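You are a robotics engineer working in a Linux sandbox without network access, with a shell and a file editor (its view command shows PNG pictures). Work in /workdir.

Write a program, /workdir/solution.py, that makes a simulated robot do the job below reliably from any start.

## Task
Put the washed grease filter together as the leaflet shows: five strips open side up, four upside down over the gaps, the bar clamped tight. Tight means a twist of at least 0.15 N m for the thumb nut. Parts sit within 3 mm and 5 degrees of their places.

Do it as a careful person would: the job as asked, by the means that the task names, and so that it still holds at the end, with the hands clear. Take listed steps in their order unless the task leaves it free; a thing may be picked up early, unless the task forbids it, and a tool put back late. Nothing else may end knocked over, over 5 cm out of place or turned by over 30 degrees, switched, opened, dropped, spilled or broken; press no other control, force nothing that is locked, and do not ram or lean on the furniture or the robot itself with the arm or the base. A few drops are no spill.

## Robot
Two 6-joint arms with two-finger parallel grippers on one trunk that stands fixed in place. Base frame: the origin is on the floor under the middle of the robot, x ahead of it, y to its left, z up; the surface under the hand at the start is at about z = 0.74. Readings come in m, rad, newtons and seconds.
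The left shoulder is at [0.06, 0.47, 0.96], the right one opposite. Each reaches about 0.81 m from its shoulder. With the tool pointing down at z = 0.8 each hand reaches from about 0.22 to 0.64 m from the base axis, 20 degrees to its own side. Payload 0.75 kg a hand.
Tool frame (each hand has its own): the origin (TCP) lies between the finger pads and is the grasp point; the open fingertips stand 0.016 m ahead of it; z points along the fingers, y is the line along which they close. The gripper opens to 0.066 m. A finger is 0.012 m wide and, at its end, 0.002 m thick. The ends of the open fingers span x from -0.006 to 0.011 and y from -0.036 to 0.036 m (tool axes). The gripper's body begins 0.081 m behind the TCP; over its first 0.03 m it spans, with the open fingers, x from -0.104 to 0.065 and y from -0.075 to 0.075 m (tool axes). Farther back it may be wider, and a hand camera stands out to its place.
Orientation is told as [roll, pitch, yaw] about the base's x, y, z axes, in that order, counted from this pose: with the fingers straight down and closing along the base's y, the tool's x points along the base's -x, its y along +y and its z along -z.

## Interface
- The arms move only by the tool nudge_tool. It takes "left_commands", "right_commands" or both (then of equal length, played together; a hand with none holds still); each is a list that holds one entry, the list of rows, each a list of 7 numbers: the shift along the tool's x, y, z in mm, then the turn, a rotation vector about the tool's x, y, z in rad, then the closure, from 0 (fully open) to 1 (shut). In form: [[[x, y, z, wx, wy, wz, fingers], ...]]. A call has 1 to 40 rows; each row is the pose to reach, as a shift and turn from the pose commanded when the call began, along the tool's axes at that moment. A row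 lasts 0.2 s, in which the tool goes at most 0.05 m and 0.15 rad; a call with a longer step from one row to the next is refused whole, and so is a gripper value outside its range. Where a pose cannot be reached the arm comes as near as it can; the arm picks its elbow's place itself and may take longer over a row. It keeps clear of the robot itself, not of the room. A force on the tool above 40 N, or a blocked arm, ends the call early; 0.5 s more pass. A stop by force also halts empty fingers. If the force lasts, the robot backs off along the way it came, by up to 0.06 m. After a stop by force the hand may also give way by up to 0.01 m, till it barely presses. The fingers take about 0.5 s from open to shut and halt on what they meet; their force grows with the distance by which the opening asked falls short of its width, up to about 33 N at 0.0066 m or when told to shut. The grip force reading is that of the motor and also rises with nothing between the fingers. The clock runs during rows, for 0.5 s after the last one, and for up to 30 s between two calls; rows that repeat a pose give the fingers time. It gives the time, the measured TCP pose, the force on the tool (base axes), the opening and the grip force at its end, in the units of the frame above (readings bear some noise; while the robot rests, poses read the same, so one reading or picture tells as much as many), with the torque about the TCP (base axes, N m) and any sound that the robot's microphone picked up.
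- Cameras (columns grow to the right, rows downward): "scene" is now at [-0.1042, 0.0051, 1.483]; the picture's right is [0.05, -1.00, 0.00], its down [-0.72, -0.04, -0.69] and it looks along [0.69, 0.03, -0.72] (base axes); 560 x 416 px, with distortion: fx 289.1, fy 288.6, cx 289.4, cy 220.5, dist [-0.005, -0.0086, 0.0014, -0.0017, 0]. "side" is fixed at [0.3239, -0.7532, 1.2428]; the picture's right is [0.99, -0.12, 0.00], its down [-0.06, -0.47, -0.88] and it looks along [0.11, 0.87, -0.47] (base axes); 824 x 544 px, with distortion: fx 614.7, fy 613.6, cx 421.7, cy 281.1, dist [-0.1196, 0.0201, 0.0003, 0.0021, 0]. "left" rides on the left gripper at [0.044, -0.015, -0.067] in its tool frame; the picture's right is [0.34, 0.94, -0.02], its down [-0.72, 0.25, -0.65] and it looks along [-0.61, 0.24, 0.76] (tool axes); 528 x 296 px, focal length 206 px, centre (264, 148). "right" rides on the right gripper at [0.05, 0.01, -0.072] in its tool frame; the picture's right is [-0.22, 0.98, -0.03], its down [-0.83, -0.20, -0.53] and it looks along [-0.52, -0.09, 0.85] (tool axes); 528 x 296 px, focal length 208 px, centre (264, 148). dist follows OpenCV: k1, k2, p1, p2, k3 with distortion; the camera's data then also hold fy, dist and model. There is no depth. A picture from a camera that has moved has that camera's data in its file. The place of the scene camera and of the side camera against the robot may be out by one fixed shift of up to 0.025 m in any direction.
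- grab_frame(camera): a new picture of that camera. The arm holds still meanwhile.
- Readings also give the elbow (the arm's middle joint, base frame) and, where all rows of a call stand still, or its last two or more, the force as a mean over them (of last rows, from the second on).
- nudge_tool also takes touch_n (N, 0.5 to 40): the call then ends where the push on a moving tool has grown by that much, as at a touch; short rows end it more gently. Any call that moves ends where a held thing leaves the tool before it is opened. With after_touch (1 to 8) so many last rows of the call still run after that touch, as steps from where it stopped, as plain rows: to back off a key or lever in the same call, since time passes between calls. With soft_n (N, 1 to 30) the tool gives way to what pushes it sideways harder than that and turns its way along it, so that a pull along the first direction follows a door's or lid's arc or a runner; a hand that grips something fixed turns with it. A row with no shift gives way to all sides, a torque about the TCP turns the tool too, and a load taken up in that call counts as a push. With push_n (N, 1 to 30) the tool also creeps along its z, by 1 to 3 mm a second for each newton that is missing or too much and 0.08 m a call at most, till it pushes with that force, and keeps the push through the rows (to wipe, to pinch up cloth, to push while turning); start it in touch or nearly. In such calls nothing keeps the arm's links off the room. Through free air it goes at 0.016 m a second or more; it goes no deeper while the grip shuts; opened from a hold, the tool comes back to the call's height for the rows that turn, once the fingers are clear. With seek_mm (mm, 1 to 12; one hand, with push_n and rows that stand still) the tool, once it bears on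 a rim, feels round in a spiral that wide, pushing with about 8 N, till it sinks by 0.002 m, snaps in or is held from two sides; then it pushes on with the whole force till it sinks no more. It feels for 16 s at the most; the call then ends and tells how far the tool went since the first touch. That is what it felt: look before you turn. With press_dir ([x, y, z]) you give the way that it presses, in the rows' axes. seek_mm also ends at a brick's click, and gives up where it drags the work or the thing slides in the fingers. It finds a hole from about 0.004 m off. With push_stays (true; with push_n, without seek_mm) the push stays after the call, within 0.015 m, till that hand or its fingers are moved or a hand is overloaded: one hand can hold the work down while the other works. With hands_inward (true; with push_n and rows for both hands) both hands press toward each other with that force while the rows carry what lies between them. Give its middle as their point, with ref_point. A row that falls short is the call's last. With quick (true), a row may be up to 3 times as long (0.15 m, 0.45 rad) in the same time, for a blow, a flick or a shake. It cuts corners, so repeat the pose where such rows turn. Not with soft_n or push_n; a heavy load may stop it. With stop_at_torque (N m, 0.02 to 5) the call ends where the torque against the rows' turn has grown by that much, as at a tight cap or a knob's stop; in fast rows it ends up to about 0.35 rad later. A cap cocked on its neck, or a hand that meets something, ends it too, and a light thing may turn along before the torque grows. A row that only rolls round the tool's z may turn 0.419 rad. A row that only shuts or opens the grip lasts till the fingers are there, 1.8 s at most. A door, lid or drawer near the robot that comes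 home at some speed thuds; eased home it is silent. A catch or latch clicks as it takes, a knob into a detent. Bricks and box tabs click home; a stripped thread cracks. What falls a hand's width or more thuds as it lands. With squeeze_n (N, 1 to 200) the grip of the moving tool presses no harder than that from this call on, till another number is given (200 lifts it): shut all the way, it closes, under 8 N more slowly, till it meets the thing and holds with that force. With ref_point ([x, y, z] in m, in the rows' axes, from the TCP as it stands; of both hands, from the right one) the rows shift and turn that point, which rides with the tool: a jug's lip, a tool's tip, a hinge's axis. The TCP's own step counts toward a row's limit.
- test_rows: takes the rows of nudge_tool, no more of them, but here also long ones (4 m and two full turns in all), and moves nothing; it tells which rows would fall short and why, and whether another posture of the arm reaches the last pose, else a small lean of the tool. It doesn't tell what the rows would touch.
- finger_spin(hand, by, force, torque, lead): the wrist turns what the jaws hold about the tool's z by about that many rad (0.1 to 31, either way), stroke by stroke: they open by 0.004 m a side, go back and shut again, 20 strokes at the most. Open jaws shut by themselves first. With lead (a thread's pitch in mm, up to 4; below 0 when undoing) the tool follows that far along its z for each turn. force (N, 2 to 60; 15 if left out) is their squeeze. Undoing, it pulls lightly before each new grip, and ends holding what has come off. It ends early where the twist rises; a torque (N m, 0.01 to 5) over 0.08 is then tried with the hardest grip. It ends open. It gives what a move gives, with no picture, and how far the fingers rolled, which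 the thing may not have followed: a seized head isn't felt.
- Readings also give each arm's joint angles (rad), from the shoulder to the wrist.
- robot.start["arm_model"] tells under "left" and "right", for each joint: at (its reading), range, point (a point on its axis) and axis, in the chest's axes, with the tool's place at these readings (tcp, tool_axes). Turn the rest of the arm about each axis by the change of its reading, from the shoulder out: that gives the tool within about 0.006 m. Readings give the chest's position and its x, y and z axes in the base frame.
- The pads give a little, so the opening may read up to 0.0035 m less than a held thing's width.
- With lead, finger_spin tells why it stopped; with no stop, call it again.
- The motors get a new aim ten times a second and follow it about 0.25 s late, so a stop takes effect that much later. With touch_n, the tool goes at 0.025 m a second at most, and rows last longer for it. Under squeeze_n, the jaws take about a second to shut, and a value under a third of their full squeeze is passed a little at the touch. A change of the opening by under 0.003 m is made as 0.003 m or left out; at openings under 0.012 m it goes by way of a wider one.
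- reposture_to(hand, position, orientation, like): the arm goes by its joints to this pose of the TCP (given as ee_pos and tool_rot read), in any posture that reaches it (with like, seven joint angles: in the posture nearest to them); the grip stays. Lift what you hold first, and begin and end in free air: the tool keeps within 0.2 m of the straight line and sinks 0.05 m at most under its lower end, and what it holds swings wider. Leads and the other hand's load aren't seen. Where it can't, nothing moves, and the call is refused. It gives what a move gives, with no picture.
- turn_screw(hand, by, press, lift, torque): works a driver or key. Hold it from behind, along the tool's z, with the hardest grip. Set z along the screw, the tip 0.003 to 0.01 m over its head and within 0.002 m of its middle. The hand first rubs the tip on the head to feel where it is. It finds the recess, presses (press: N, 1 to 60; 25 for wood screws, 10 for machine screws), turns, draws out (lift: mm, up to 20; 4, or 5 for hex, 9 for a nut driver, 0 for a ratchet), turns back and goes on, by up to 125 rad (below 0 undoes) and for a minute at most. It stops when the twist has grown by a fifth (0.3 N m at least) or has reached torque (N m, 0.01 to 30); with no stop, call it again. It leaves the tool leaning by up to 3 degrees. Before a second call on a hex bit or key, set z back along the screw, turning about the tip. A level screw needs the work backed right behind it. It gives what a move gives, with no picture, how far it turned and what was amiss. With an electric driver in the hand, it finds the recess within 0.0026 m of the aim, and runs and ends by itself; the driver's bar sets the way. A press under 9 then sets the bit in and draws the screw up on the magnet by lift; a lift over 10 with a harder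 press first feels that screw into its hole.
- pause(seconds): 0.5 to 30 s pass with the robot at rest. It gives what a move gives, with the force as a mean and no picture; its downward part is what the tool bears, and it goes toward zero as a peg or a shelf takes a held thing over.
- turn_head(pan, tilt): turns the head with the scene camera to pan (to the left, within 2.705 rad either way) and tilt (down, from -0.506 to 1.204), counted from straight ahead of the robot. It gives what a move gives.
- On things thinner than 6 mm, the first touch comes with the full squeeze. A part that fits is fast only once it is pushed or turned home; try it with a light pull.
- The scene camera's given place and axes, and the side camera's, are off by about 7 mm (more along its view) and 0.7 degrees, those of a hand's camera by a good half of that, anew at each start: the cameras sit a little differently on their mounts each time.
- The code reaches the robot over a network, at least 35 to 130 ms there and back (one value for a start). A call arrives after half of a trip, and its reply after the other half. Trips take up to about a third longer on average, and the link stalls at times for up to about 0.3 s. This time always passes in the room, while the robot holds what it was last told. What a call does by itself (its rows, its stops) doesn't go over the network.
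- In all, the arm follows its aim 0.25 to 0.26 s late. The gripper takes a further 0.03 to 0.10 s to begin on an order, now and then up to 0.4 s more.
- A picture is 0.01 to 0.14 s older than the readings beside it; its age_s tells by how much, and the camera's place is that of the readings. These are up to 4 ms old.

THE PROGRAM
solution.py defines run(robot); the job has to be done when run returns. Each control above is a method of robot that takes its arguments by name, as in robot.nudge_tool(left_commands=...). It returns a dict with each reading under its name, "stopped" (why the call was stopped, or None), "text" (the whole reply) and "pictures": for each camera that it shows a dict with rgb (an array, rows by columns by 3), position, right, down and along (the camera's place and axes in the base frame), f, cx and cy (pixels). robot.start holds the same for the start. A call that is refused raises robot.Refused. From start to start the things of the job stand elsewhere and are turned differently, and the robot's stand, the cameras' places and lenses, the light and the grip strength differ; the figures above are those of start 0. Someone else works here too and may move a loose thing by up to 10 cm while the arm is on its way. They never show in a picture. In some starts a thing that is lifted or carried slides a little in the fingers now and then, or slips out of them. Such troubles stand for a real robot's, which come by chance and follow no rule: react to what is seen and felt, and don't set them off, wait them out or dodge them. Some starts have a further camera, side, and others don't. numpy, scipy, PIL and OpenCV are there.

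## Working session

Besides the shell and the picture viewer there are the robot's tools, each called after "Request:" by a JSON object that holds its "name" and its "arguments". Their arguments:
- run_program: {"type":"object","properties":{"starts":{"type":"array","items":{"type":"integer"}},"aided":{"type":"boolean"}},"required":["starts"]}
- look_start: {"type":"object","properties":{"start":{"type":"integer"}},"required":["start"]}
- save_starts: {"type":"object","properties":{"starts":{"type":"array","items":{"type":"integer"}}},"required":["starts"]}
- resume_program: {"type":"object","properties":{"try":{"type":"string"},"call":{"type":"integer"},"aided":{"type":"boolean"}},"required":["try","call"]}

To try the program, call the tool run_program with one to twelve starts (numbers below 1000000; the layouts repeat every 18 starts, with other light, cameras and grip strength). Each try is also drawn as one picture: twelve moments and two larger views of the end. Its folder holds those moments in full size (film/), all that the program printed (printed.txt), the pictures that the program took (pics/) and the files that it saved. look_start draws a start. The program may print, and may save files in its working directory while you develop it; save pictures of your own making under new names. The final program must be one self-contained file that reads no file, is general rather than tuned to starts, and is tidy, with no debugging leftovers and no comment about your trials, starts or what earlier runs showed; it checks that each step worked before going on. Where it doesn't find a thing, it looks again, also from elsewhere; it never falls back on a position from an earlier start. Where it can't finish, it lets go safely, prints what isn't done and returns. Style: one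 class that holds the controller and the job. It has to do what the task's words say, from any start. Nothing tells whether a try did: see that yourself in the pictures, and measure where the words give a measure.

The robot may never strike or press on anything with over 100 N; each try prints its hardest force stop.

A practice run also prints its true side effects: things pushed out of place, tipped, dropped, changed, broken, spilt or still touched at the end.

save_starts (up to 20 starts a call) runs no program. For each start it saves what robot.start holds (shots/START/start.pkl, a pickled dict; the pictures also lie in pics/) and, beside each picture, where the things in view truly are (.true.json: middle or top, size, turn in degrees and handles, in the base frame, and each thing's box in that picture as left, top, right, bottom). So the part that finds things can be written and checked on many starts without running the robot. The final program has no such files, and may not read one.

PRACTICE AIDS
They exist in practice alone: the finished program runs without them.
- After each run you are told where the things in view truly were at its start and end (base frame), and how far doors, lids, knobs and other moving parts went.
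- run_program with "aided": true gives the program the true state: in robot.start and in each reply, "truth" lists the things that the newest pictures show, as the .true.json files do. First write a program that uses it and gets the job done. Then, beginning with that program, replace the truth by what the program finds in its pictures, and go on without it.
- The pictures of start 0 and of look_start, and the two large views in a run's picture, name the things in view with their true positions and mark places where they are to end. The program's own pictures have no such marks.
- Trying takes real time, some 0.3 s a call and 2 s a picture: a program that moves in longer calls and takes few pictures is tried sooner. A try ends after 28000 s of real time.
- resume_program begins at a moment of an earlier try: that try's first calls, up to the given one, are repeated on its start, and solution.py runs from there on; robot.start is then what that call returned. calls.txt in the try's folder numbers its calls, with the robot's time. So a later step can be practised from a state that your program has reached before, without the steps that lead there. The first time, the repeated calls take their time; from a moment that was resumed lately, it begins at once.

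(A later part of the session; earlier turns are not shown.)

View /workdir/v/a.png

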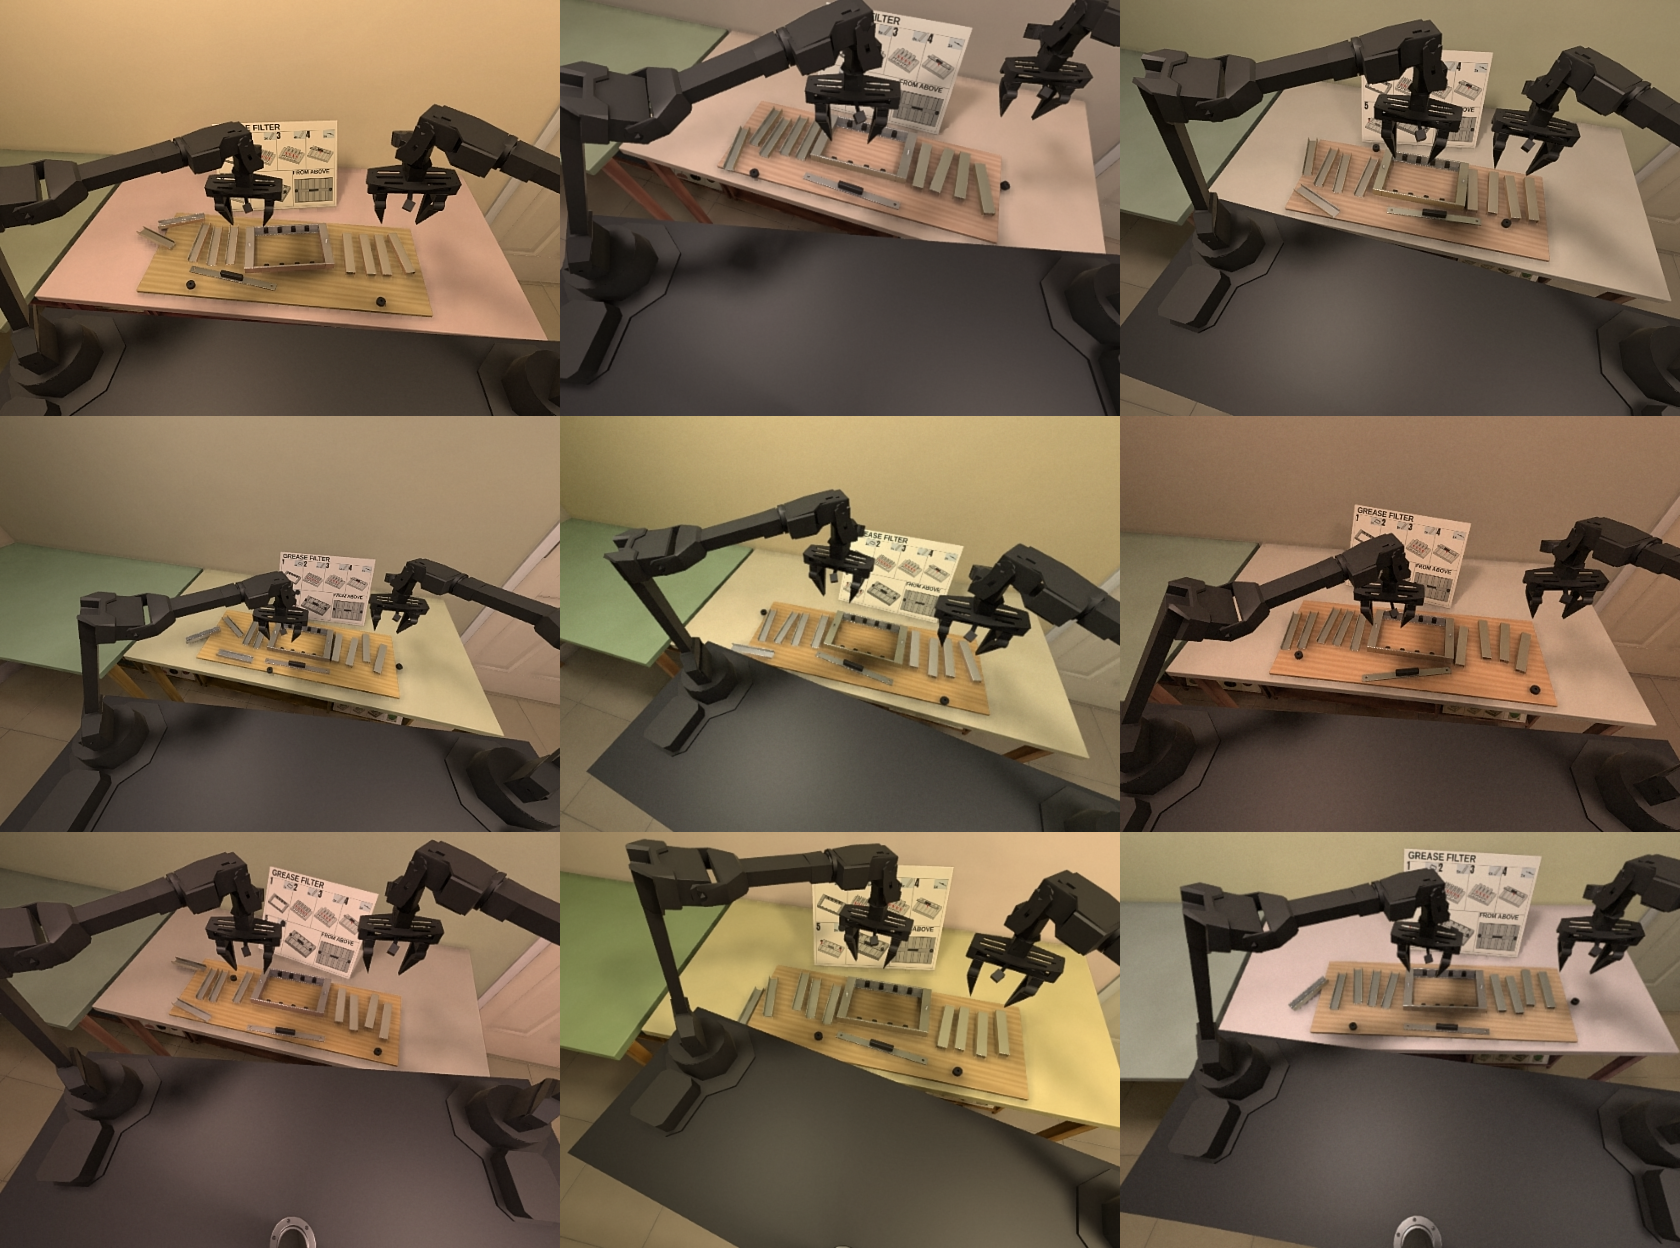

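View /workdir/v/b.png

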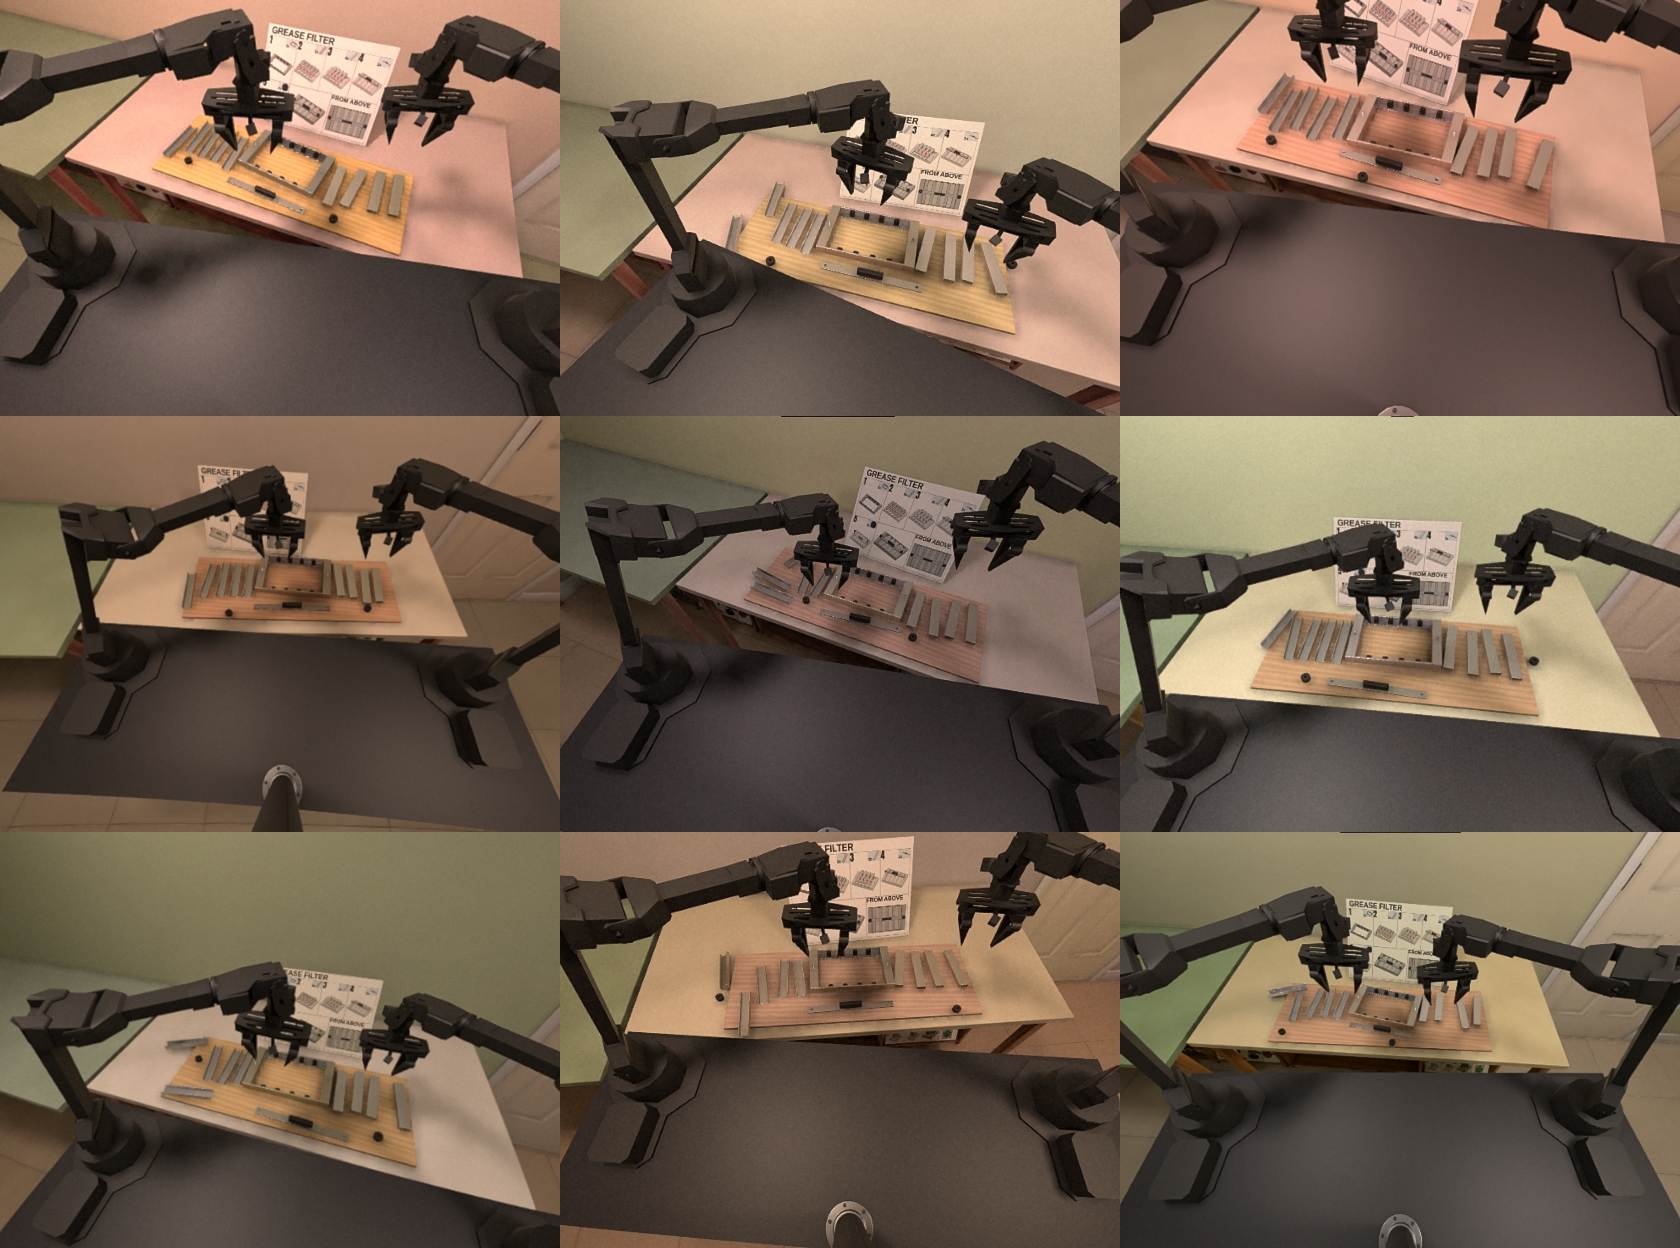

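```bash
cd /workdir; mkdir -p dev; cat > dev/base0.py <<'EOF'
import numpy as np, pickle, time
from scipy.spatial.transform import Rotation as Rot
R0=np.diag([-1.,1.,-1.])
def rot_of(rpy): return Rot.from_euler('xyz',rpy).as_matrix()@R0
class C:
    def __init__(s,robot):
        s.r=robot; s.last=robot.start; s.log=[]
        s.cmd={h:(np.array(s.last[h+'_ee_pos']),rot_of(s.last[h+'_tool_rot'])) for h in ('left','right')}
        s.g={'left':0.,'right':0.}
    def rec(s,tag,o):
        s.last=o
        d=dict(o); d['tag']=tag; d['cmd']={h:(p.copy(),R.copy()) for h,(p,R) in s.cmd.items()}
        s.log.append(d); return o
    def rows(s,h,p,R,g=None,v=0.03,w=0.12,hold=0,n=None):
        p0,Rc=s.cmd[h]
        d=Rc.T@(np.array(p)-p0); rv=Rot.from_matrix(Rc.T@R).as_rotvec()
        if n is None: n=max(1,int(np.ceil(max(np.linalg.norm(d)/v,np.linalg.norm(rv)/w))))
        if g is not None: s.g[h]=g
        return [[*map(float,d*1000*min(k,n)/n),*map(float,rv*min(k,n)/n),s.g[h]] for k in range(1,n+1+hold)]
    def move(s,h,p,rpy,g=None,v=0.03,hold=0,tag='move',**kw):
        R=rot_of(rpy)
        o=s.r.nudge_tool(**{h+'_commands':[s.rows(h,p,R,g,v=v,hold=hold)]},**kw)
        s.cmd[h]=(np.array(p,float),R)
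        print(tag,h,np.round(p,4),np.round(rpy,3),'->',np.round((np.array(o[h+'_ee_pos'])-p)*1000,1),np.round(np.array(o[h+'_tool_rot'])-rpy,3),o[h+'_contact_force'],o[h+'_finger_gap'],o['stopped'],list(o.get('pictures',{})))
        return s.rec(tag,o)
    def grab(s,c,tag='pic'):
        return s.rec(tag,s.r.grab_frame(camera=c))
    def save(s): pickle.dump(s.log,open('log.pkl','wb'))
EOF
cat dev/base0.py > solution.py; cat >> solution.py <<'EOF'
def run(robot):
    c=C(robot)
    print(robot.start.get('truth'))
    o=c.move('right',[0.3,-0.35,1.0],[0,0,0]); print(o['text'])
    for p,rpy in [([0.46,0.046,0.95],[0,0,0.14]),([0.46,0.046,0.88],[0,0,0.14]),([0.46,0.046,0.82],[0,0,0.14]),([0.46,0.046,0.79],[0,0,0.14]),([0.46,0.046,0.86],[0,0.5,0.14]),([0.46,0.1,0.83],[0,0,-1.43]),([0.47,-0.06,0.83],[0,0,-1.43]),([0.46,0.25,0.83],[0,0,0]),([0.38,0.25,0.81],[0,0,0]),([0.34,0.2,0.82],[0,0,-1.75]),([0.33,0.1,0.80],[0,0,-1.75]),([0.33,0.2,0.95],[0,0,0]),([0.55,0.1,0.95],[0,-0.5,0])]:
        c.move('left',p,rpy)
        o=c.grab('left')
    print(o['text']); print(o.keys()); print(o['truth'])
    for g in (0.25,0.5,0.75,1.0):
        c.move('left',[0.55,0.1,0.95],[0,-0.5,0],g=g,hold=2); c.grab('left')
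    c.grab('side'); c.grab('scene')
    print(robot.test_rows(left_commands=[[[-400,0,0,0,0,0,0]]]))
    c.save()
EOF
```

```text
(no output)
```

Request:
{"name": "run_program", "arguments": {"starts": [0], "aided": true}}

```text
start 0: the program ran to its end; ended at 36 s after 38 calls; force stops 1, the hardest at 45 N; side effects: none; picture: runs/002_start0/film.png
truly, at the start (base frame, m): filter frame middle [0.458, 0.046, 0.774], turned -82.0 degrees; baffle strip middle [0.463, 0.223, 0.76], turned -84.0 degrees; baffle strip middle [0.455, 0.276, 0.76], turned 96.0 degrees; baffle strip middle [0.466, 0.328, 0.76], turned 89.0 degrees; baffle strip middle [0.549, 0.415, 0.76], turned -161.0 degrees; baffle strip middle [0.473, 0.478, 0.757], turned -27.0 degrees; baffle strip middle [0.452, -0.143, 0.76], turned 91.0 degrees; baffle strip middle [0.451, -0.199, 0.76], turned 93.0 degrees; baffle strip middle [0.453, -0.247, 0.76], turned 91.0 degrees; baffle strip middle [0.463, -0.304, 0.76], turned 100.0 degrees; clamp bar middle [0.34, 0.198, 0.764], turned 80.0 degrees; thumb nut middle [0.305, 0.308, 0.76], turned 159.0 degrees; thumb nut middle [0.289, -0.217, 0.76], turned 142.0 degrees; filter parts board middle [0.43, 0.05, 0.746], turned -91.0 degrees; leaflet middle [0.741, 0.104, 0.873], turned -82.0 degrees
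truly, at the end (base frame, m): filter frame middle [0.424, 0.135, 0.774], turned -79.0 degrees; baffle strip middle [0.468, 0.294, 0.76], turned -86.0 degrees; baffle strip middle [0.458, 0.322, 0.76], turned 94.0 degrees; baffle strip middle [0.466, 0.352, 0.76], turned 94.0 degrees; baffle strip middle [0.549, 0.415, 0.76], turned -161.0 degrees; baffle strip middle [0.473, 0.478, 0.757], turned -27.0 degrees; baffle strip middle [0.452, -0.143, 0.76], turned 91.0 degrees; baffle strip middle [0.451, -0.199, 0.76], turned 93.0 degrees; baffle strip middle [0.453, -0.247, 0.76], turned 91.0 degrees; baffle strip middle [0.463, -0.304, 0.76], turned 100.0 degrees; clamp bar middle [0.31, 0.197, 0.764], turned 93.0 degrees; thumb nut middle [0.283, 0.306, 0.76], turned 165.0 degrees; thumb nut middle [0.289, -0.217, 0.76], turned 142.0 degrees; leaflet middle [0.741, 0.104, 0.873], turned -82.0 degrees; filter parts board middle [0.43, 0.05, 0.746], turned -91.0 degrees
ed': None, 'text': 'left hand would fall short: row 1 (row 1: the arm is stretched; short by 0.117 m and 0.0 rad; no clear posture reaches the last pose from here)', 'left hand would fall short': 'row 1 (row 1: the arm is stretched; short by 0.117 m and 0.0 rad; no clear posture reaches the last pose from here)', 'truth': [{'name': 'filter frame', 'centre': [0.424, 0.135, 0.774], 'size': [0.263, 0.164, 0.044], 'yaw': -79.0, 'tilt': 0, 'foot_top_z': [0.752, 0.795]}, {'name': 'baffle strip', 'centre': [0.468, 0.294, 0.76], 'size': [0.029, 0.153, 0.015], 'yaw': -86.0, 'tilt': 0, 'foot_top_z': [0.752, 0.767]}, {'name': 'baffle strip', 'centre': [0.458, 0.322, 0.76], 'size': [0.029, 0.153, 0.015], 'yaw': 94.0, 'tilt': 0, 'foot_top_z': [0.752, 0.767]}, {'name': 'baffle strip', 'centre': [0.466, 0.352, 0.76],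 'size': [0.029, 0.153, 0.015], 'yaw': 94.0, 'tilt': 0, 'foot_top_z': [0.752, 0.767]}, {'name': 'baffle strip', 'centre': [0.549, 0.415, 0.76], 'size': [0.029, 0.153, 0.015], 'yaw': -161.0, 'tilt': 0, 'foot_top_z': [0.752, 0.767]}, {'name': 'baffle strip', 'centre': [0.473, 0.478, 0.757], 'size': [0.029, 0.153, 0.015], 'yaw': -27.0, 'tilt': 7, 'foot_top_z': [0.74, 0.774]}, {'name': 'baffle strip', 'centre': [0.452, -0.143, 0.76], 'size': [0.029, 0.153, 0.015], 'yaw': 91.0, 'tilt': 180, 'foot_top_z': [0.752, 0.767]}, {'name': 'baffle strip', 'centre': [0.451, -0.199, 0.76], 'size': [0.029, 0.153, 0.015], 'yaw': 93.0, 'tilt': 180, 'foot_top_z': [0.752, 0.767]}, {'name': 'baffle strip', 'centre': [0.453, -0.247, 0.76], 'size': [0.029, 0.153, 0.015], 'yaw': 91.0, 'tilt': 180, 'foot_top_z': [0.752, 0.767]}, {'name': 'baffle strip', 'centre': [0.463, -0.304, 0.76], 'size': [0.029, 0.153, 0.015], 'yaw': 100.0, 'tilt': 180, 'foot_top_z': [0.752, 0.767]}, {'name': 'clamp bar', 'centre': [0.31, 0.197, 0.764], 'size': [0.262, 0.021, 0.025], 'yaw': 93.0, 'tilt': 0, 'foot_top_z': [0.752, 0.777]}, {'name': 'thumb nut', 'centre': [0.283, 0.306, 0.76], 'size': [0.024, 0.023, 0.015], 'yaw': 165.0, 'tilt': 0, 'foot_top_z': [0.752, 0.767]}, {'name': 'thumb nut', 'centre': [0.289, -0.217, 0.76], 'size': [0.024, 0.023, 0.015], 'yaw': 142.0, 'tilt': 0, 'foot_top_z': [0.752, 0.767]}, {'name': 'leaflet', 'centre': [0.741, 0.104, 0.873], 'size': [0.42, 0.193, 0.265], 'yaw': -82.0, 'tilt': 0, 'foot_top_z': [0.74, 1.006]}, {'name': 'filter parts board', 'centre': [0.43, 0.05, 0.746], 'size': [0.814, 0.315, 0.012], 'yaw': -91.0, 'tilt': 0, 'foot_top_z': [0.74, 0.752]}], 'pictures': {}}
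```

```bash
cd /workdir; ls runs/002_start0 runs/002_start0/pics; cut -c1-400 runs/002_start0/printed.txt; cat runs/002_start0/calls.txt | cut -c1-150 | head -20
```

```text
runs/002_start0:
calls.txt
film
film.png
log.pkl
pics
printed.txt
solution.py

runs/002_start0/pics:
000_left.json
000_left.png
000_right.json
000_right.png
000_scene.json
000_scene.png
000_side.json
000_side.png
003_left.json
003_left.png
006_left.json
006_left.png
008_left.json
008_left.png
010_left.json
010_left.png
012_left.json
012_left.png
015_left.json
015_left.png
017_left.json
017_left.png
019_left.json
019_left.png
022_left.json
022_left.png
024_left.json
024_left.png
026_left.json
026_left.png
029_left.json
029_left.png
031_left.json
031_left.png
033_left.json
033_left.png
036_left.json
036_left.png
038_left.json
038_left.png
040_left.json
040_left.png
041_side.json
041_side.png
042_scene.json
042_scene.png
[{'name': 'filter frame', 'centre': [0.458, 0.046, 0.774], 'size': [0.263, 0.164, 0.044], 'yaw': -82.0, 'tilt': 0, 'foot_top_z': [0.752, 0.795]}, {'name': 'baffle strip', 'centre': [0.463, 0.223, 0.76], 'size': [0.029, 0.153, 0.015], 'yaw': -84.0, 'tilt': 0, 'foot_top_z': [0.752, 0.767]}, {'name': 'baffle strip', 'centre': [0.455, 0.276, 0.76], 'size': [0.029, 0.153, 0.015], 'yaw': 96.0, 'tilt': 0
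move right [ 0.3  -0.35  1.  ] [0 0 0] -> [2.4 2.5 1.5] [ 0.007  0.005 -0.003] [4.9, 2.1, 1.6] 0.066 None []
t: 1.8
left_ee_pos: [0.3297, 0.1275, 1.016]
left_tool_rot: [0.019, 0.012, -0.005]
left_contact_force: [0.2, -0.8, 0.5]
left_wrist_torque: [0.02, 0.09, -0.02]
left_finger_gap: 0.066
left_grasp_force: 0.1
left_joint angles: [0.904, 0.283, 0.0, 1.34, -0.002, 1.541, 0.899]
left_elbow: [0.1471, 0.3593, 1.231]
right_ee_pos: [0.3024, -0.3475, 1.0015]
right_tool_rot: [0.007, 0.005, -0.003]
right_contact_force: [4.9, 2.1, 1.6]
right_wrist_torque: [-0.05, 0.08, -0.11]
right_finger_gap: 0.066
right_grasp_force: 0.1
right_joint angles: [0.461, -0.265, 0.0, 2.051, 0.009, 1.358, 0.461]
right_elbow: [0.0411, -0.479, 1.2647]
right joints allow a turn about the tool's z of: [2.618, -3.491]
chest position: [-0.0001, -0.0, 0.9602]
chest axes: [[1.0, 0.0, 0.0], [0.0, 1.0, 0.0], [0.0, 0.0, 1.0]]
head pan, tilt: [0.051, 0.81]
move left [0.46  0.046 0.95 ] [0.   0.   0.14] -> [-9.9  5.1  6.1] [ 0.003  0.001 -0.018] [-1.8, 3.9, 1.3] 0.066 None []
move left [0.46  0.046 0.88 ] [0.   0.   0.14] -> [-11.6   6.3  -8. ] [ 0.019  0.016 -0.016] [13.0, -14.0, 0.0] 0.066 None []
move left [0.46  0.046 0.82 ] [0.   0.   0.14] -> [-9.9  4.2  9. ] [-0.005 -0.002 -0.016] [1.1, -0.8, 1.9] 0.066 None []
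move left [0.46  0.046 0.79 ] [0.   0.   0.14] -> [-9.8  4.3  9.3] [-0.005 -0.002 -0.016] [2.1, -0.5, 1.9] 0.066 None []
move left [0.46  0.046 0.86 ] [0.   0.5  0.14] -> [-10.    6.4 -29.9] [ 0.    -0.254 -0.009] [-8.6, 7.8, 0.5] 0.066 None []
move left [0.46 0.1  0.83] [ 0.    0.   -1.43] -> [ -4.9   9.2 -38.5] [0.236 0.014 0.006] [7.7, -7.8, -3.9] 0.066 None []
move left [ 0.47 -0.06  0.83] [ 0.    0.   -1.43] -> [ -7.2  50.1 -30.6] [ 0.248  0.    -0.006] [-7.9, 12.0, 1.3] 0.066 None []
move left [0.46 0.25 0.83] [0 0 0] -> [ -5.6  42.9 -28.9] [ 0.03  -0.234 -0.032] [6.9, -3.2, -3.1] 0.066 None []
move left [0.38 0.25 0.81] [0 0 0] -> [ 33.4  44.9 -15.5] [-0.036 -0.324  0.045] [12.7, 0.2, 23.3] 0.0658 None []
move left [0.34 0.2  0.82] [ 0.    0.   -1.75] -> [ 59.   59.7 -15.8] [ 0.271 -0.252  0.762] [-0.1, -0.7, -2.7] 0.0635 stopped in row 11 (left hand): the force on the tool passed its limit at 45 N (the readings are from after the stop); the commanded pose is now the measured one []
move left [0.33 0.1  0.8 ] [ 0.    0.   -1.75] -> [134.9  85.2  11.2] [ 0.269 -0.25   0.778] [-5.7, 4.0, 1.3] 0.0655 None []
move left [0.33 0.2  0.95] [0 0 0] -> [ 17.6  58.9 -27.9] [-0.297 -0.211  0.832] [5.3, -4.9, 0.6] 0.0655 None []
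move left [0.55 0.1  0.95] [ 0.  -0.5  0. ] -> [  3.2 248.4  43.5] [-0.373 -0.17   1.01 ] [-6.2, 3.3, -0.8] 0.0655 None []
taken
dict_keys(['stopped', 'text', 'taken', 'truth', 'pictures'])
[{'name': 'filter frame', 'centre': [0.424, 0.135, 0.774], 'size': [0.263, 0.164, 0.044], 'yaw': -79.0, 'tilt': 0, 'foot_top_z': [0.752, 0.795]}, {'name': 'baffle strip', 'centre': [0.468, 0.294, 0.76], 'size': [0.029, 0.153, 0.015], 'yaw': -86.0, 'tilt': 0, 'foot_top_z': [0.752, 0.767]}, {'name': 'baffle strip', 'centre': [0.458, 0.322, 0.76], 'size': [0.029, 0.153, 0.015], 'yaw': 94.0, 'tilt': 0
move left [0.55 0.1  0.95] [ 0.  -0.5  0. ] -> [  4.3 248.1  44.4] [-0.375 -0.172  1.01 ] [-6.0, 2.8, 0.6] 0.0497 None []
move left [0.55 0.1  0.95] [ 0.  -0.5  0. ] -> [  4.4 248.   44.5] [-0.377 -0.172  1.011] [-2.6, 1.0, 0.4] 0.0327 None []
move left [0.55 0.1  0.95] [ 0.  -0.5  0. ] -> [  4.9 247.6  44.7] [-0.381 -0.173  1.011] [-3.0, 2.1, 1.2] 0.0166 None []
move left [0.55 0.1  0.95] [ 0.  -0.5  0. ] -> [  5.  247.8  45. ] [-0.379 -0.174  1.012] [-2.2, 1.3, 1.0] 0.0 None []
{'stopped': None, 'text': 'left hand would fall short: row 1 (row 1: the arm is stretched; short by 0.117 m and 0.0 rad; no clear posture reaches the last pose from here)', 'left hand would fall short': 'row 1 (row 1: the arm is stretched; short by 0.117 m and 0.0 rad; no clear posture reaches the last pose from here)', 'truth': [{'name': 'filter frame', 'centre': [0.424, 0.135, 0.774], 'size': [0
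1 1.8 s nudge_tool
2 3.9 s nudge_tool
3 4.0 s grab_frame
4 5.2 s nudge_tool
5 5.3 s grab_frame
6 6.5 s nudge_tool
7 6.7 s grab_frame
8 7.5 s nudge_tool
9 7.6 s grab_frame
10 8.8 s nudge_tool
11 8.9 s grab_frame
12 12.3 s nudge_tool
13 12.4 s grab_frame
14 14.1 s nudge_tool
15 14.2 s grab_frame
16 17.2 s nudge_tool
17 17.3 s grab_frame
18 18.5 s nudge_tool
19 18.6 s grab_frame
20 21.3 s nudge_tool
```

View /workdir/runs/002_start0/film.png

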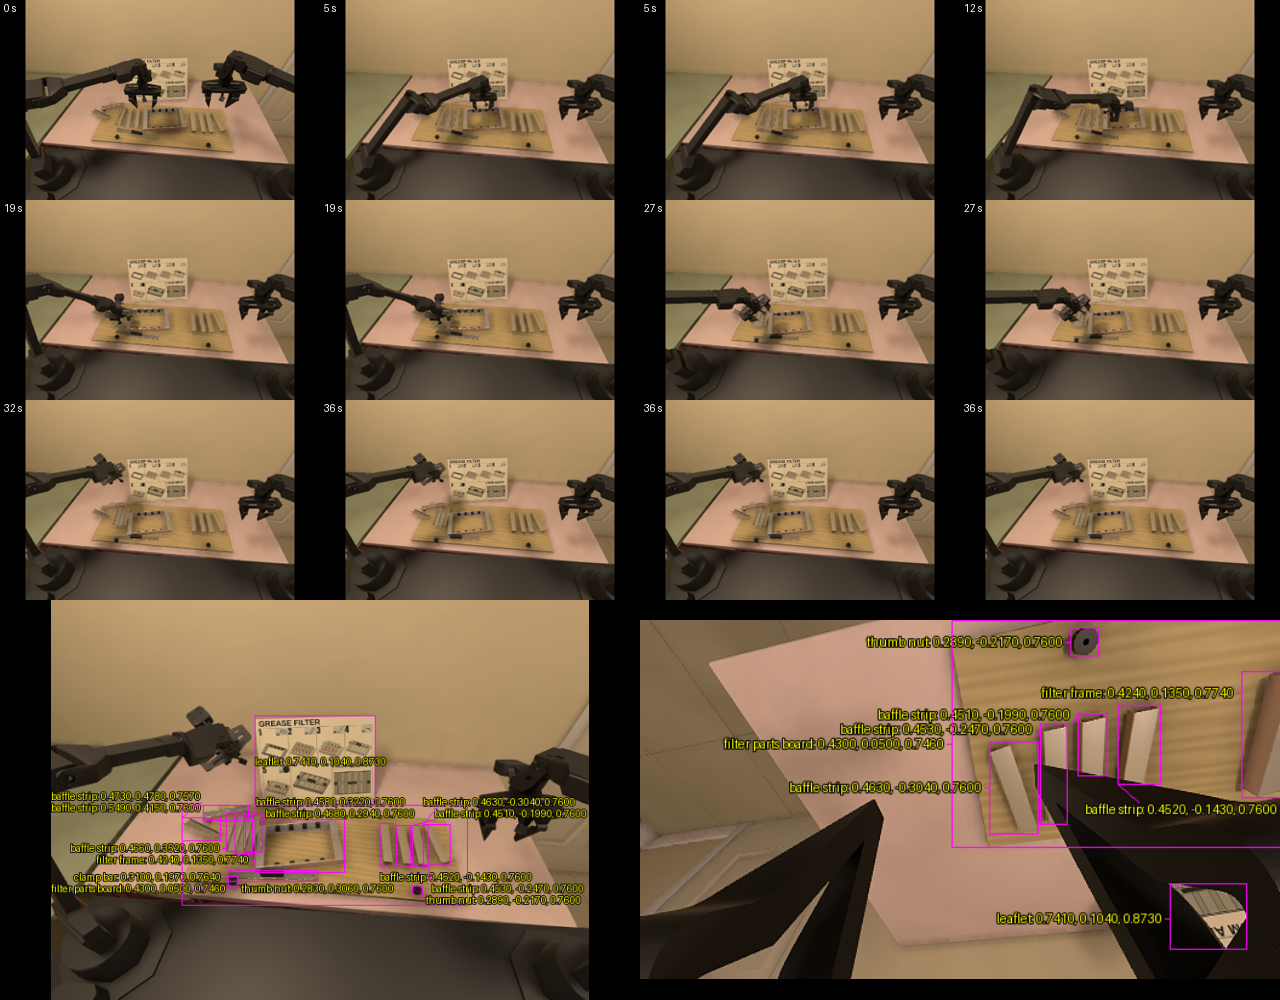

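```bash
cd /workdir; cat > dev/mont.py <<'EOF'
import sys,cv2,numpy as np
def mont(ims,cols,out,scale=1.0,labels=None):
    ims=[cv2.resize(i,None,fx=scale,fy=scale,interpolation=cv2.INTER_CUBIC if scale>1 else cv2.INTER_AREA) if scale!=1 else i.copy() for i in ims]
    h=max(i.shape[0] for i in ims); w=max(i.shape[1] for i in ims)
    rows=(len(ims)+cols-1)//cols
    o=np.zeros((rows*h,cols*w,3),np.uint8)
    for k,i in enumerate(ims):
        if i.ndim==2: i=cv2.cvtColor(i,cv2.COLOR_GRAY2BGR)
        if labels: cv2.putText(i,str(labels[k]),(4,i.shape[0]-6),0,0.5,(0,255,255),1)
        o[k//cols*h:k//cols*h+i.shape[0],k%cols*w:k%cols*w+i.shape[1]]=i
    cv2.imwrite(out,o)
if __name__=='__main__':
    mont([cv2.imread(f) for f in sys.argv[4:]],int(sys.argv[2]),sys.argv[1],float(sys.argv[3]),[f.split('/')[-1] for f in sys.argv[4:]])
EOF
cd runs/002_start0/pics; python3 ../../../dev/mont.py /workdir/v/a.png 2 1.7 003_left.png 006_left.png 008_left.png 010_left.png 015_left.png 017_left.png 036_left.png 040_left.png; which gcc g++ cc clang; pip list 2>/dev/null | head -50
```

```text
which: no gcc in (/usr/local/sbin:/usr/local/bin:/usr/sbin:/usr/bin:/sbin:/bin)
which: no g++ in (/usr/local/sbin:/usr/local/bin:/usr/sbin:/usr/bin:/sbin:/bin)
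which: no cc in (/usr/local/sbin:/usr/local/bin:/usr/sbin:/usr/bin:/sbin:/bin)
which: no clang in (/usr/local/sbin:/usr/local/bin:/usr/sbin:/usr/bin:/sbin:/bin)
```

View /workdir/v/a.png

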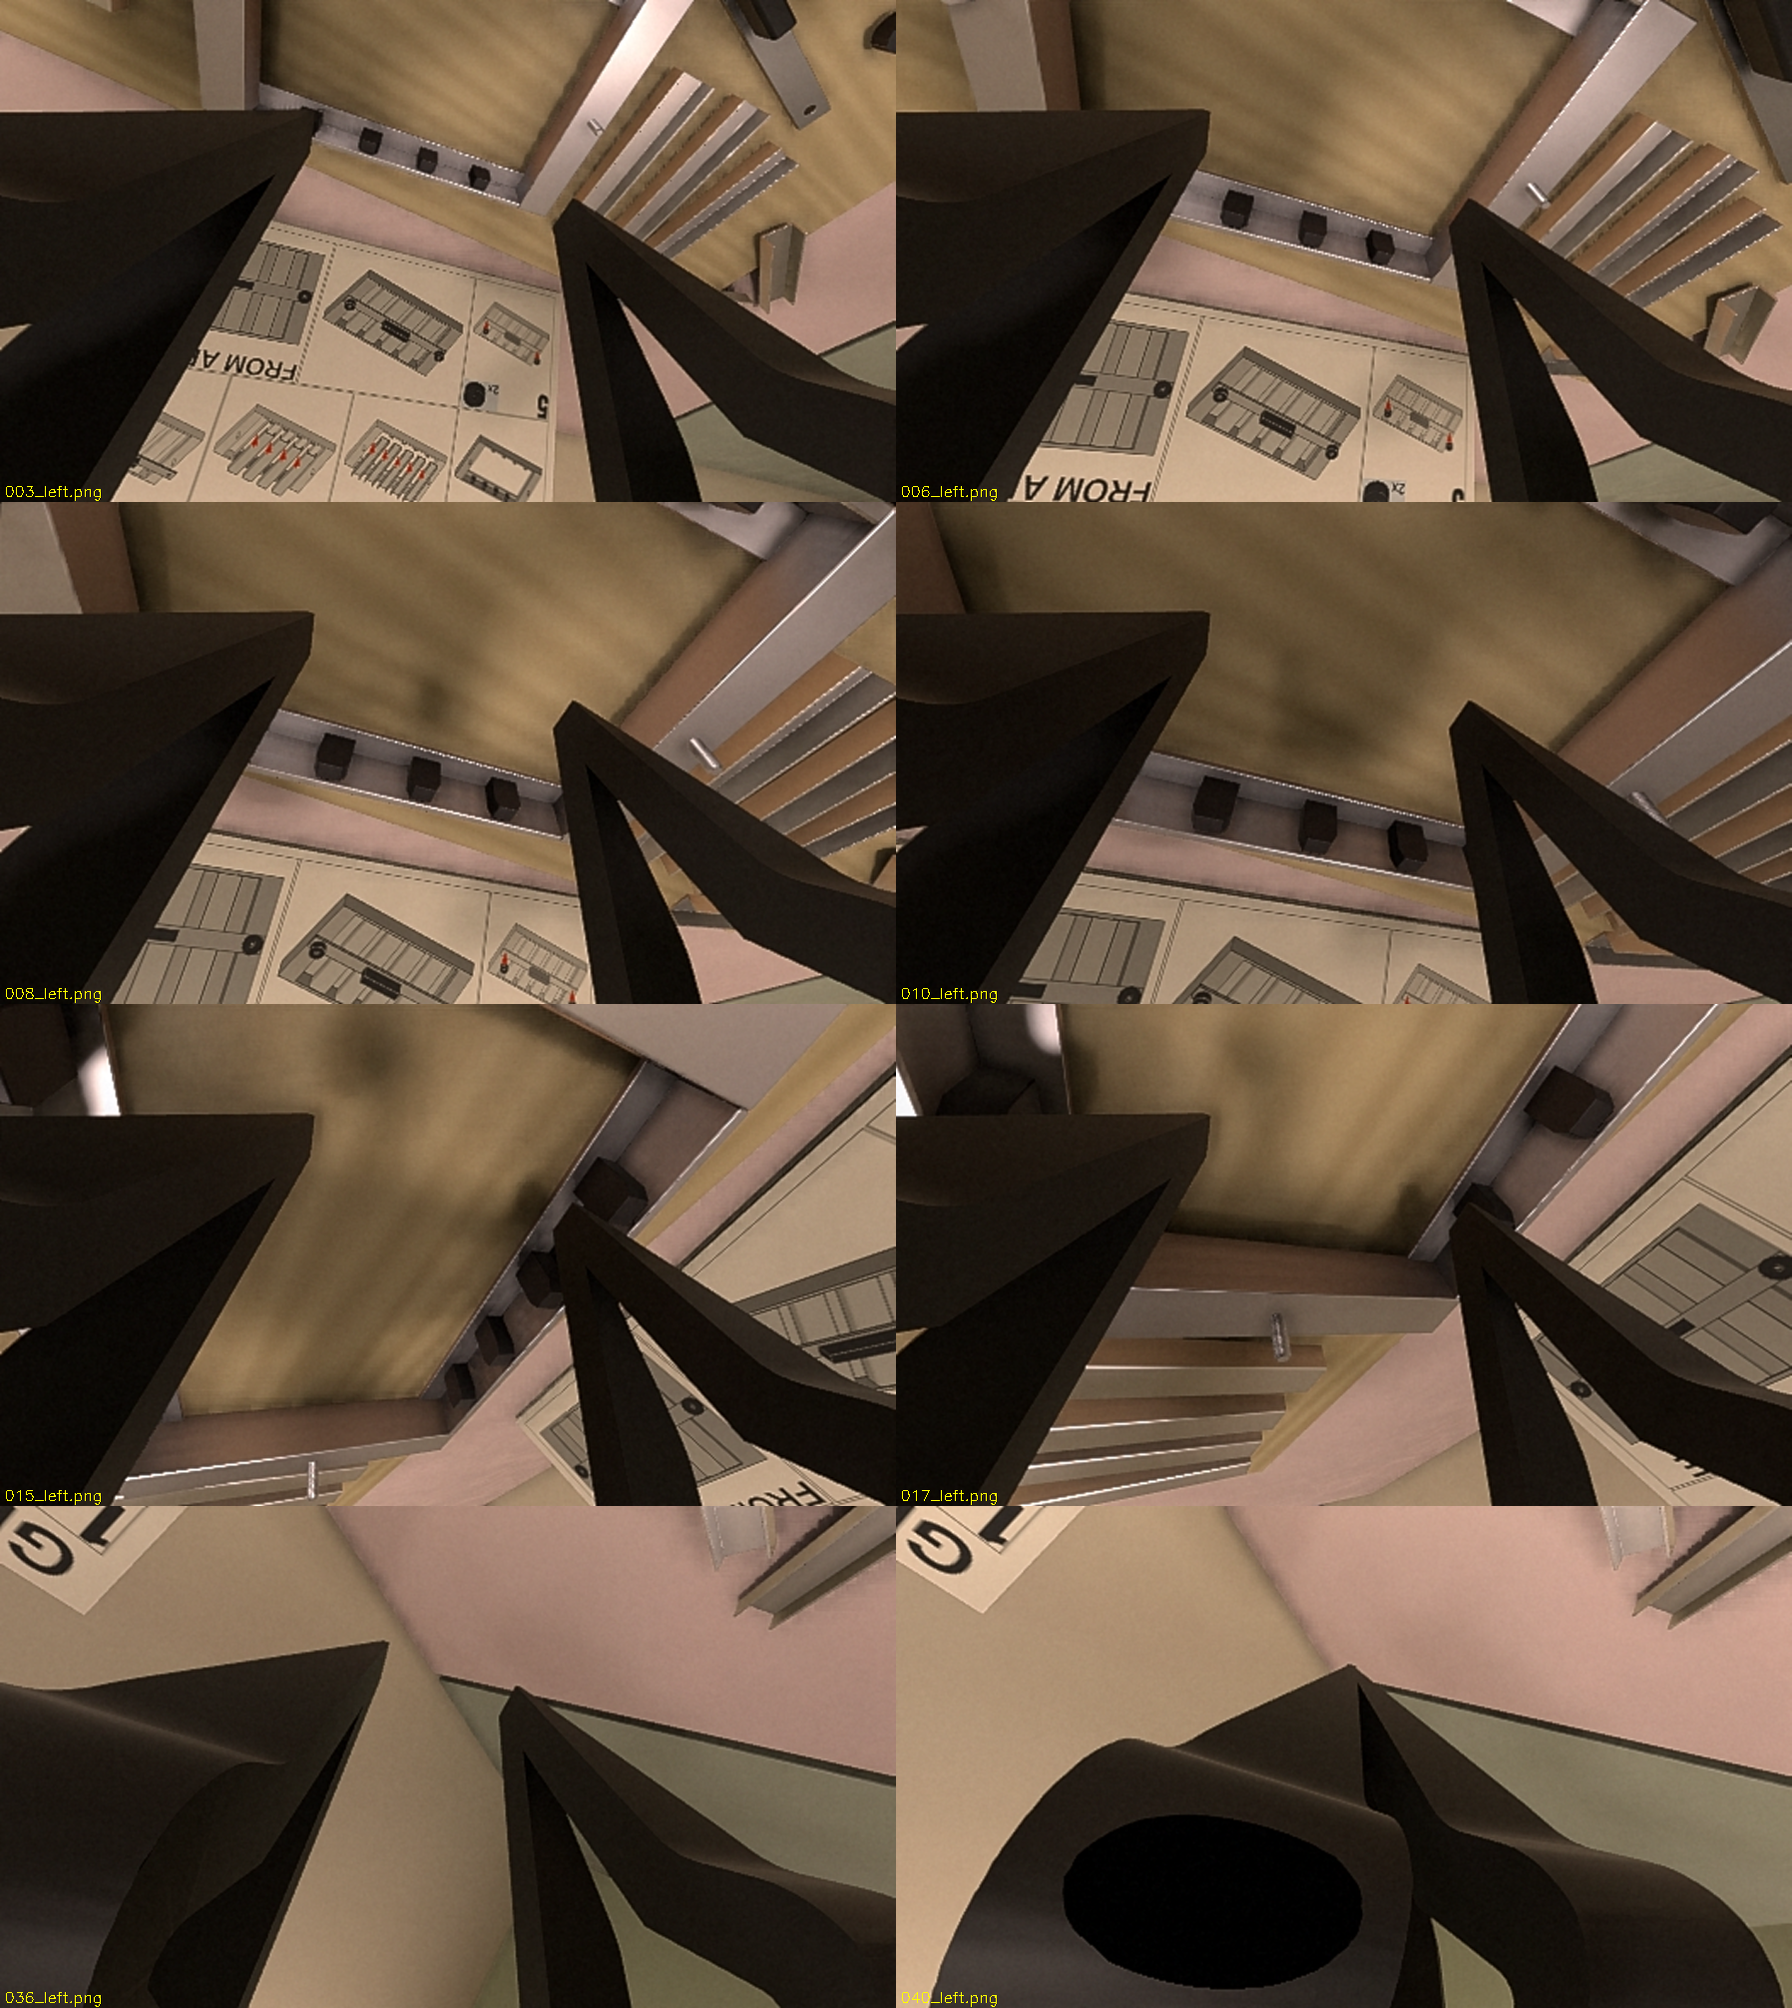

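```bash
cd /workdir; cat > dev/kin.py <<'EOF'
import numpy as np, pickle, time
from scipy.spatial.transform import Rotation as Rot
import cv2
R0=np.diag([-1.,1.,-1.])
def rot_of(rpy): return Rot.from_euler('xyz',rpy).as_matrix()@R0
def rpy_of(R): return Rot.from_matrix(R@R0).as_euler('xyz')
def rexp(v): return cv2.Rodrigues(np.asarray(v,float))[0]
def rlog(R): return Rot.from_matrix(R).as_rotvec()
def pose(R,p):
    T=np.eye(4); T[:3,:3]=R; T[:3,3]=p; return T
def inv(T): return pose(T[:3,:3].T,-T[:3,:3].T@T[:3,3])
J6=[0,1,3,4,5,6]
class Kin:
    def __init__(s,start,h):
        m=start['arm_model'][h]; c=np.array(start['chest position'])
        s.at=np.array(m['at'])[J6]; s.rng=np.array(m['range'])[J6]; s.pt=np.array(m['point'])[J6]+c
        s.ax=np.array(m['axis'])[J6]; s.ax/=np.linalg.norm(s.ax,axis=1)[:,None]
        s.T0=pose(Rot.from_matrix(np.array(m['tool_axes']).T).as_matrix(),np.array(m['tcp'])+c)
    def fk(s,q,jac=False):
        T=np.eye(4); A=[];P=[]
        for a,p,d in zip(s.ax,s.pt,q-s.at):
            A.append(T[:3,:3]@a); P.append(T[:3,:3]@p+T[:3,3])
            R=rexp(a*d); T=T@pose(R,p-R@p)
        T=T@s.T0
        if not jac: return T
        A=np.array(A);P=np.array(P); s.A=A; s.P=P
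        return T,np.vstack([np.cross(A,T[:3,3]-P).T,A.T])
    def ik(s,T,q):
        q=np.array(q,float)
        for i in range(60):
            F,J=s.fk(q,True)
            e=np.r_[T[:3,3]-F[:3,3],rlog(T[:3,:3]@F[:3,:3].T)]
            if np.abs(e).max()<1e-7: break
            d=np.linalg.solve(J.T@J+1e-6*np.eye(6),J.T@e); q+=d*min(1,0.4/np.abs(d).max())
        return q
def meas(o,h): return pose(rot_of(o[h+'_tool_rot']),o[h+'_ee_pos'])
def qof(o,h): return np.array(o[h+'_joint angles'])[J6]
class C:
    def __init__(s,robot):
        s.r=robot; s.last=robot.start; s.log=[]
        s.cmd={h:meas(s.last,h) for h in ('left','right')}
        s.k={h:Kin(robot.start,h) for h in s.cmd}
        s.g={'left':0.,'right':0.}
        s.rec('start',robot.start)
    def rec(s,tag,o):
        if 't' in o: s.last=o
        d={k:v for k,v in s.last.items() if k!='pictures'}; d.update(o); d['tag']=tag; d['cmd']={h:T.copy() for h,T in s.cmd.items()}
        s.log.append(d); return o
    def rows(s,h,T,g=None,v=0.03,w=0.12,hold=0,n=None):
        D=inv(s.cmd[h])@T; d=D[:3,3]; rv=rlog(D[:3,:3])
        if n is None: n=max(1,int(np.ceil(max(np.linalg.norm(d)/v,np.linalg.norm(rv)/w))))
        if g is not None: s.g[h]=g
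        return [[*map(float,d*1000*min(k,n)/n),*map(float,rv*min(k,n)/n),s.g[h]] for k in range(1,n+1+hold)]
    def moveT(s,h,T,g=None,v=0.03,hold=0,tag='move',n=None,**kw):
        o=s.r.nudge_tool(**{h+'_commands':[s.rows(h,T,g,v=v,hold=hold,n=n)]},**kw)
        s.cmd[h]=T.copy()
        if o['stopped']:
            print('STOP',o['stopped']); s.cmd[h]=meas(o,h)
        if 'short' in o['text']: print([l for l in o['text'].split('\n') if 'short' in l])
        return s.rec(tag,o)
    def move(s,h,p,rpy,**kw): return s.moveT(h,pose(rot_of(rpy),p),**kw)
    def repo(s,h,p,rpy):
        o=s.r.reposture_to(hand=h,position=list(map(float,p)),orientation=list(map(float,rpy))); s.cmd[h]=pose(rot_of(rpy),p); return s.rec('repo',o)
    def ok(s,h,T):
        q=s.k[h].ik(T,qof(s.last,h)); k=s.k[h]
        return np.abs(k.fk(q)-T).max()<1e-4 and (q>k.rng[:,0]+0.1).all() and (q<k.rng[:,1]-0.1).all()
    def grab(s,c,tag='pic'):
        return s.rec(tag,s.r.grab_frame(camera=c))
    def save(s): pickle.dump(s.log,open('log.pkl','wb'))
EOF
cat dev/kin.py > solution.py; cat >> solution.py <<'EOF'
def run(robot):
    c=C(robot); h='left'
    t0=time.time()
    c.rec('pause',robot.pause(seconds=2))
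    c.move('right',[0.3,-0.35,1.0],[0,0,0])
    o=c.repo(h,[0.44,0.1,0.92],[0,0,0]); print(o['text'])
    for i in range(3): c.rec('pause',robot.pause(seconds=1))
    p=np.array([0.44,0.1,0.92])
    for ax in range(3):
        for sg,n in ((1,8),(-1,14),(1,6)):
            for i in range(n):
                p[ax]+=sg*0.002; c.move(h,p,[0,0,0],tag='xyz'[ax])
    k=c.k[h]; q=k.ik(c.cmd[h],qof(c.last,h))
    for j in range(6):
        for sg,n in ((1,6),(-1,12),(1,6)):
            for i in range(n):
                q[j]+=sg*0.007; c.moveT(h,k.fk(q),tag='j%d'%j)
    for i in range(3): c.rec('pause',robot.pause(seconds=2))
    print(time.time()-t0)
    c.save()
EOF
```

```text
(no output)
```

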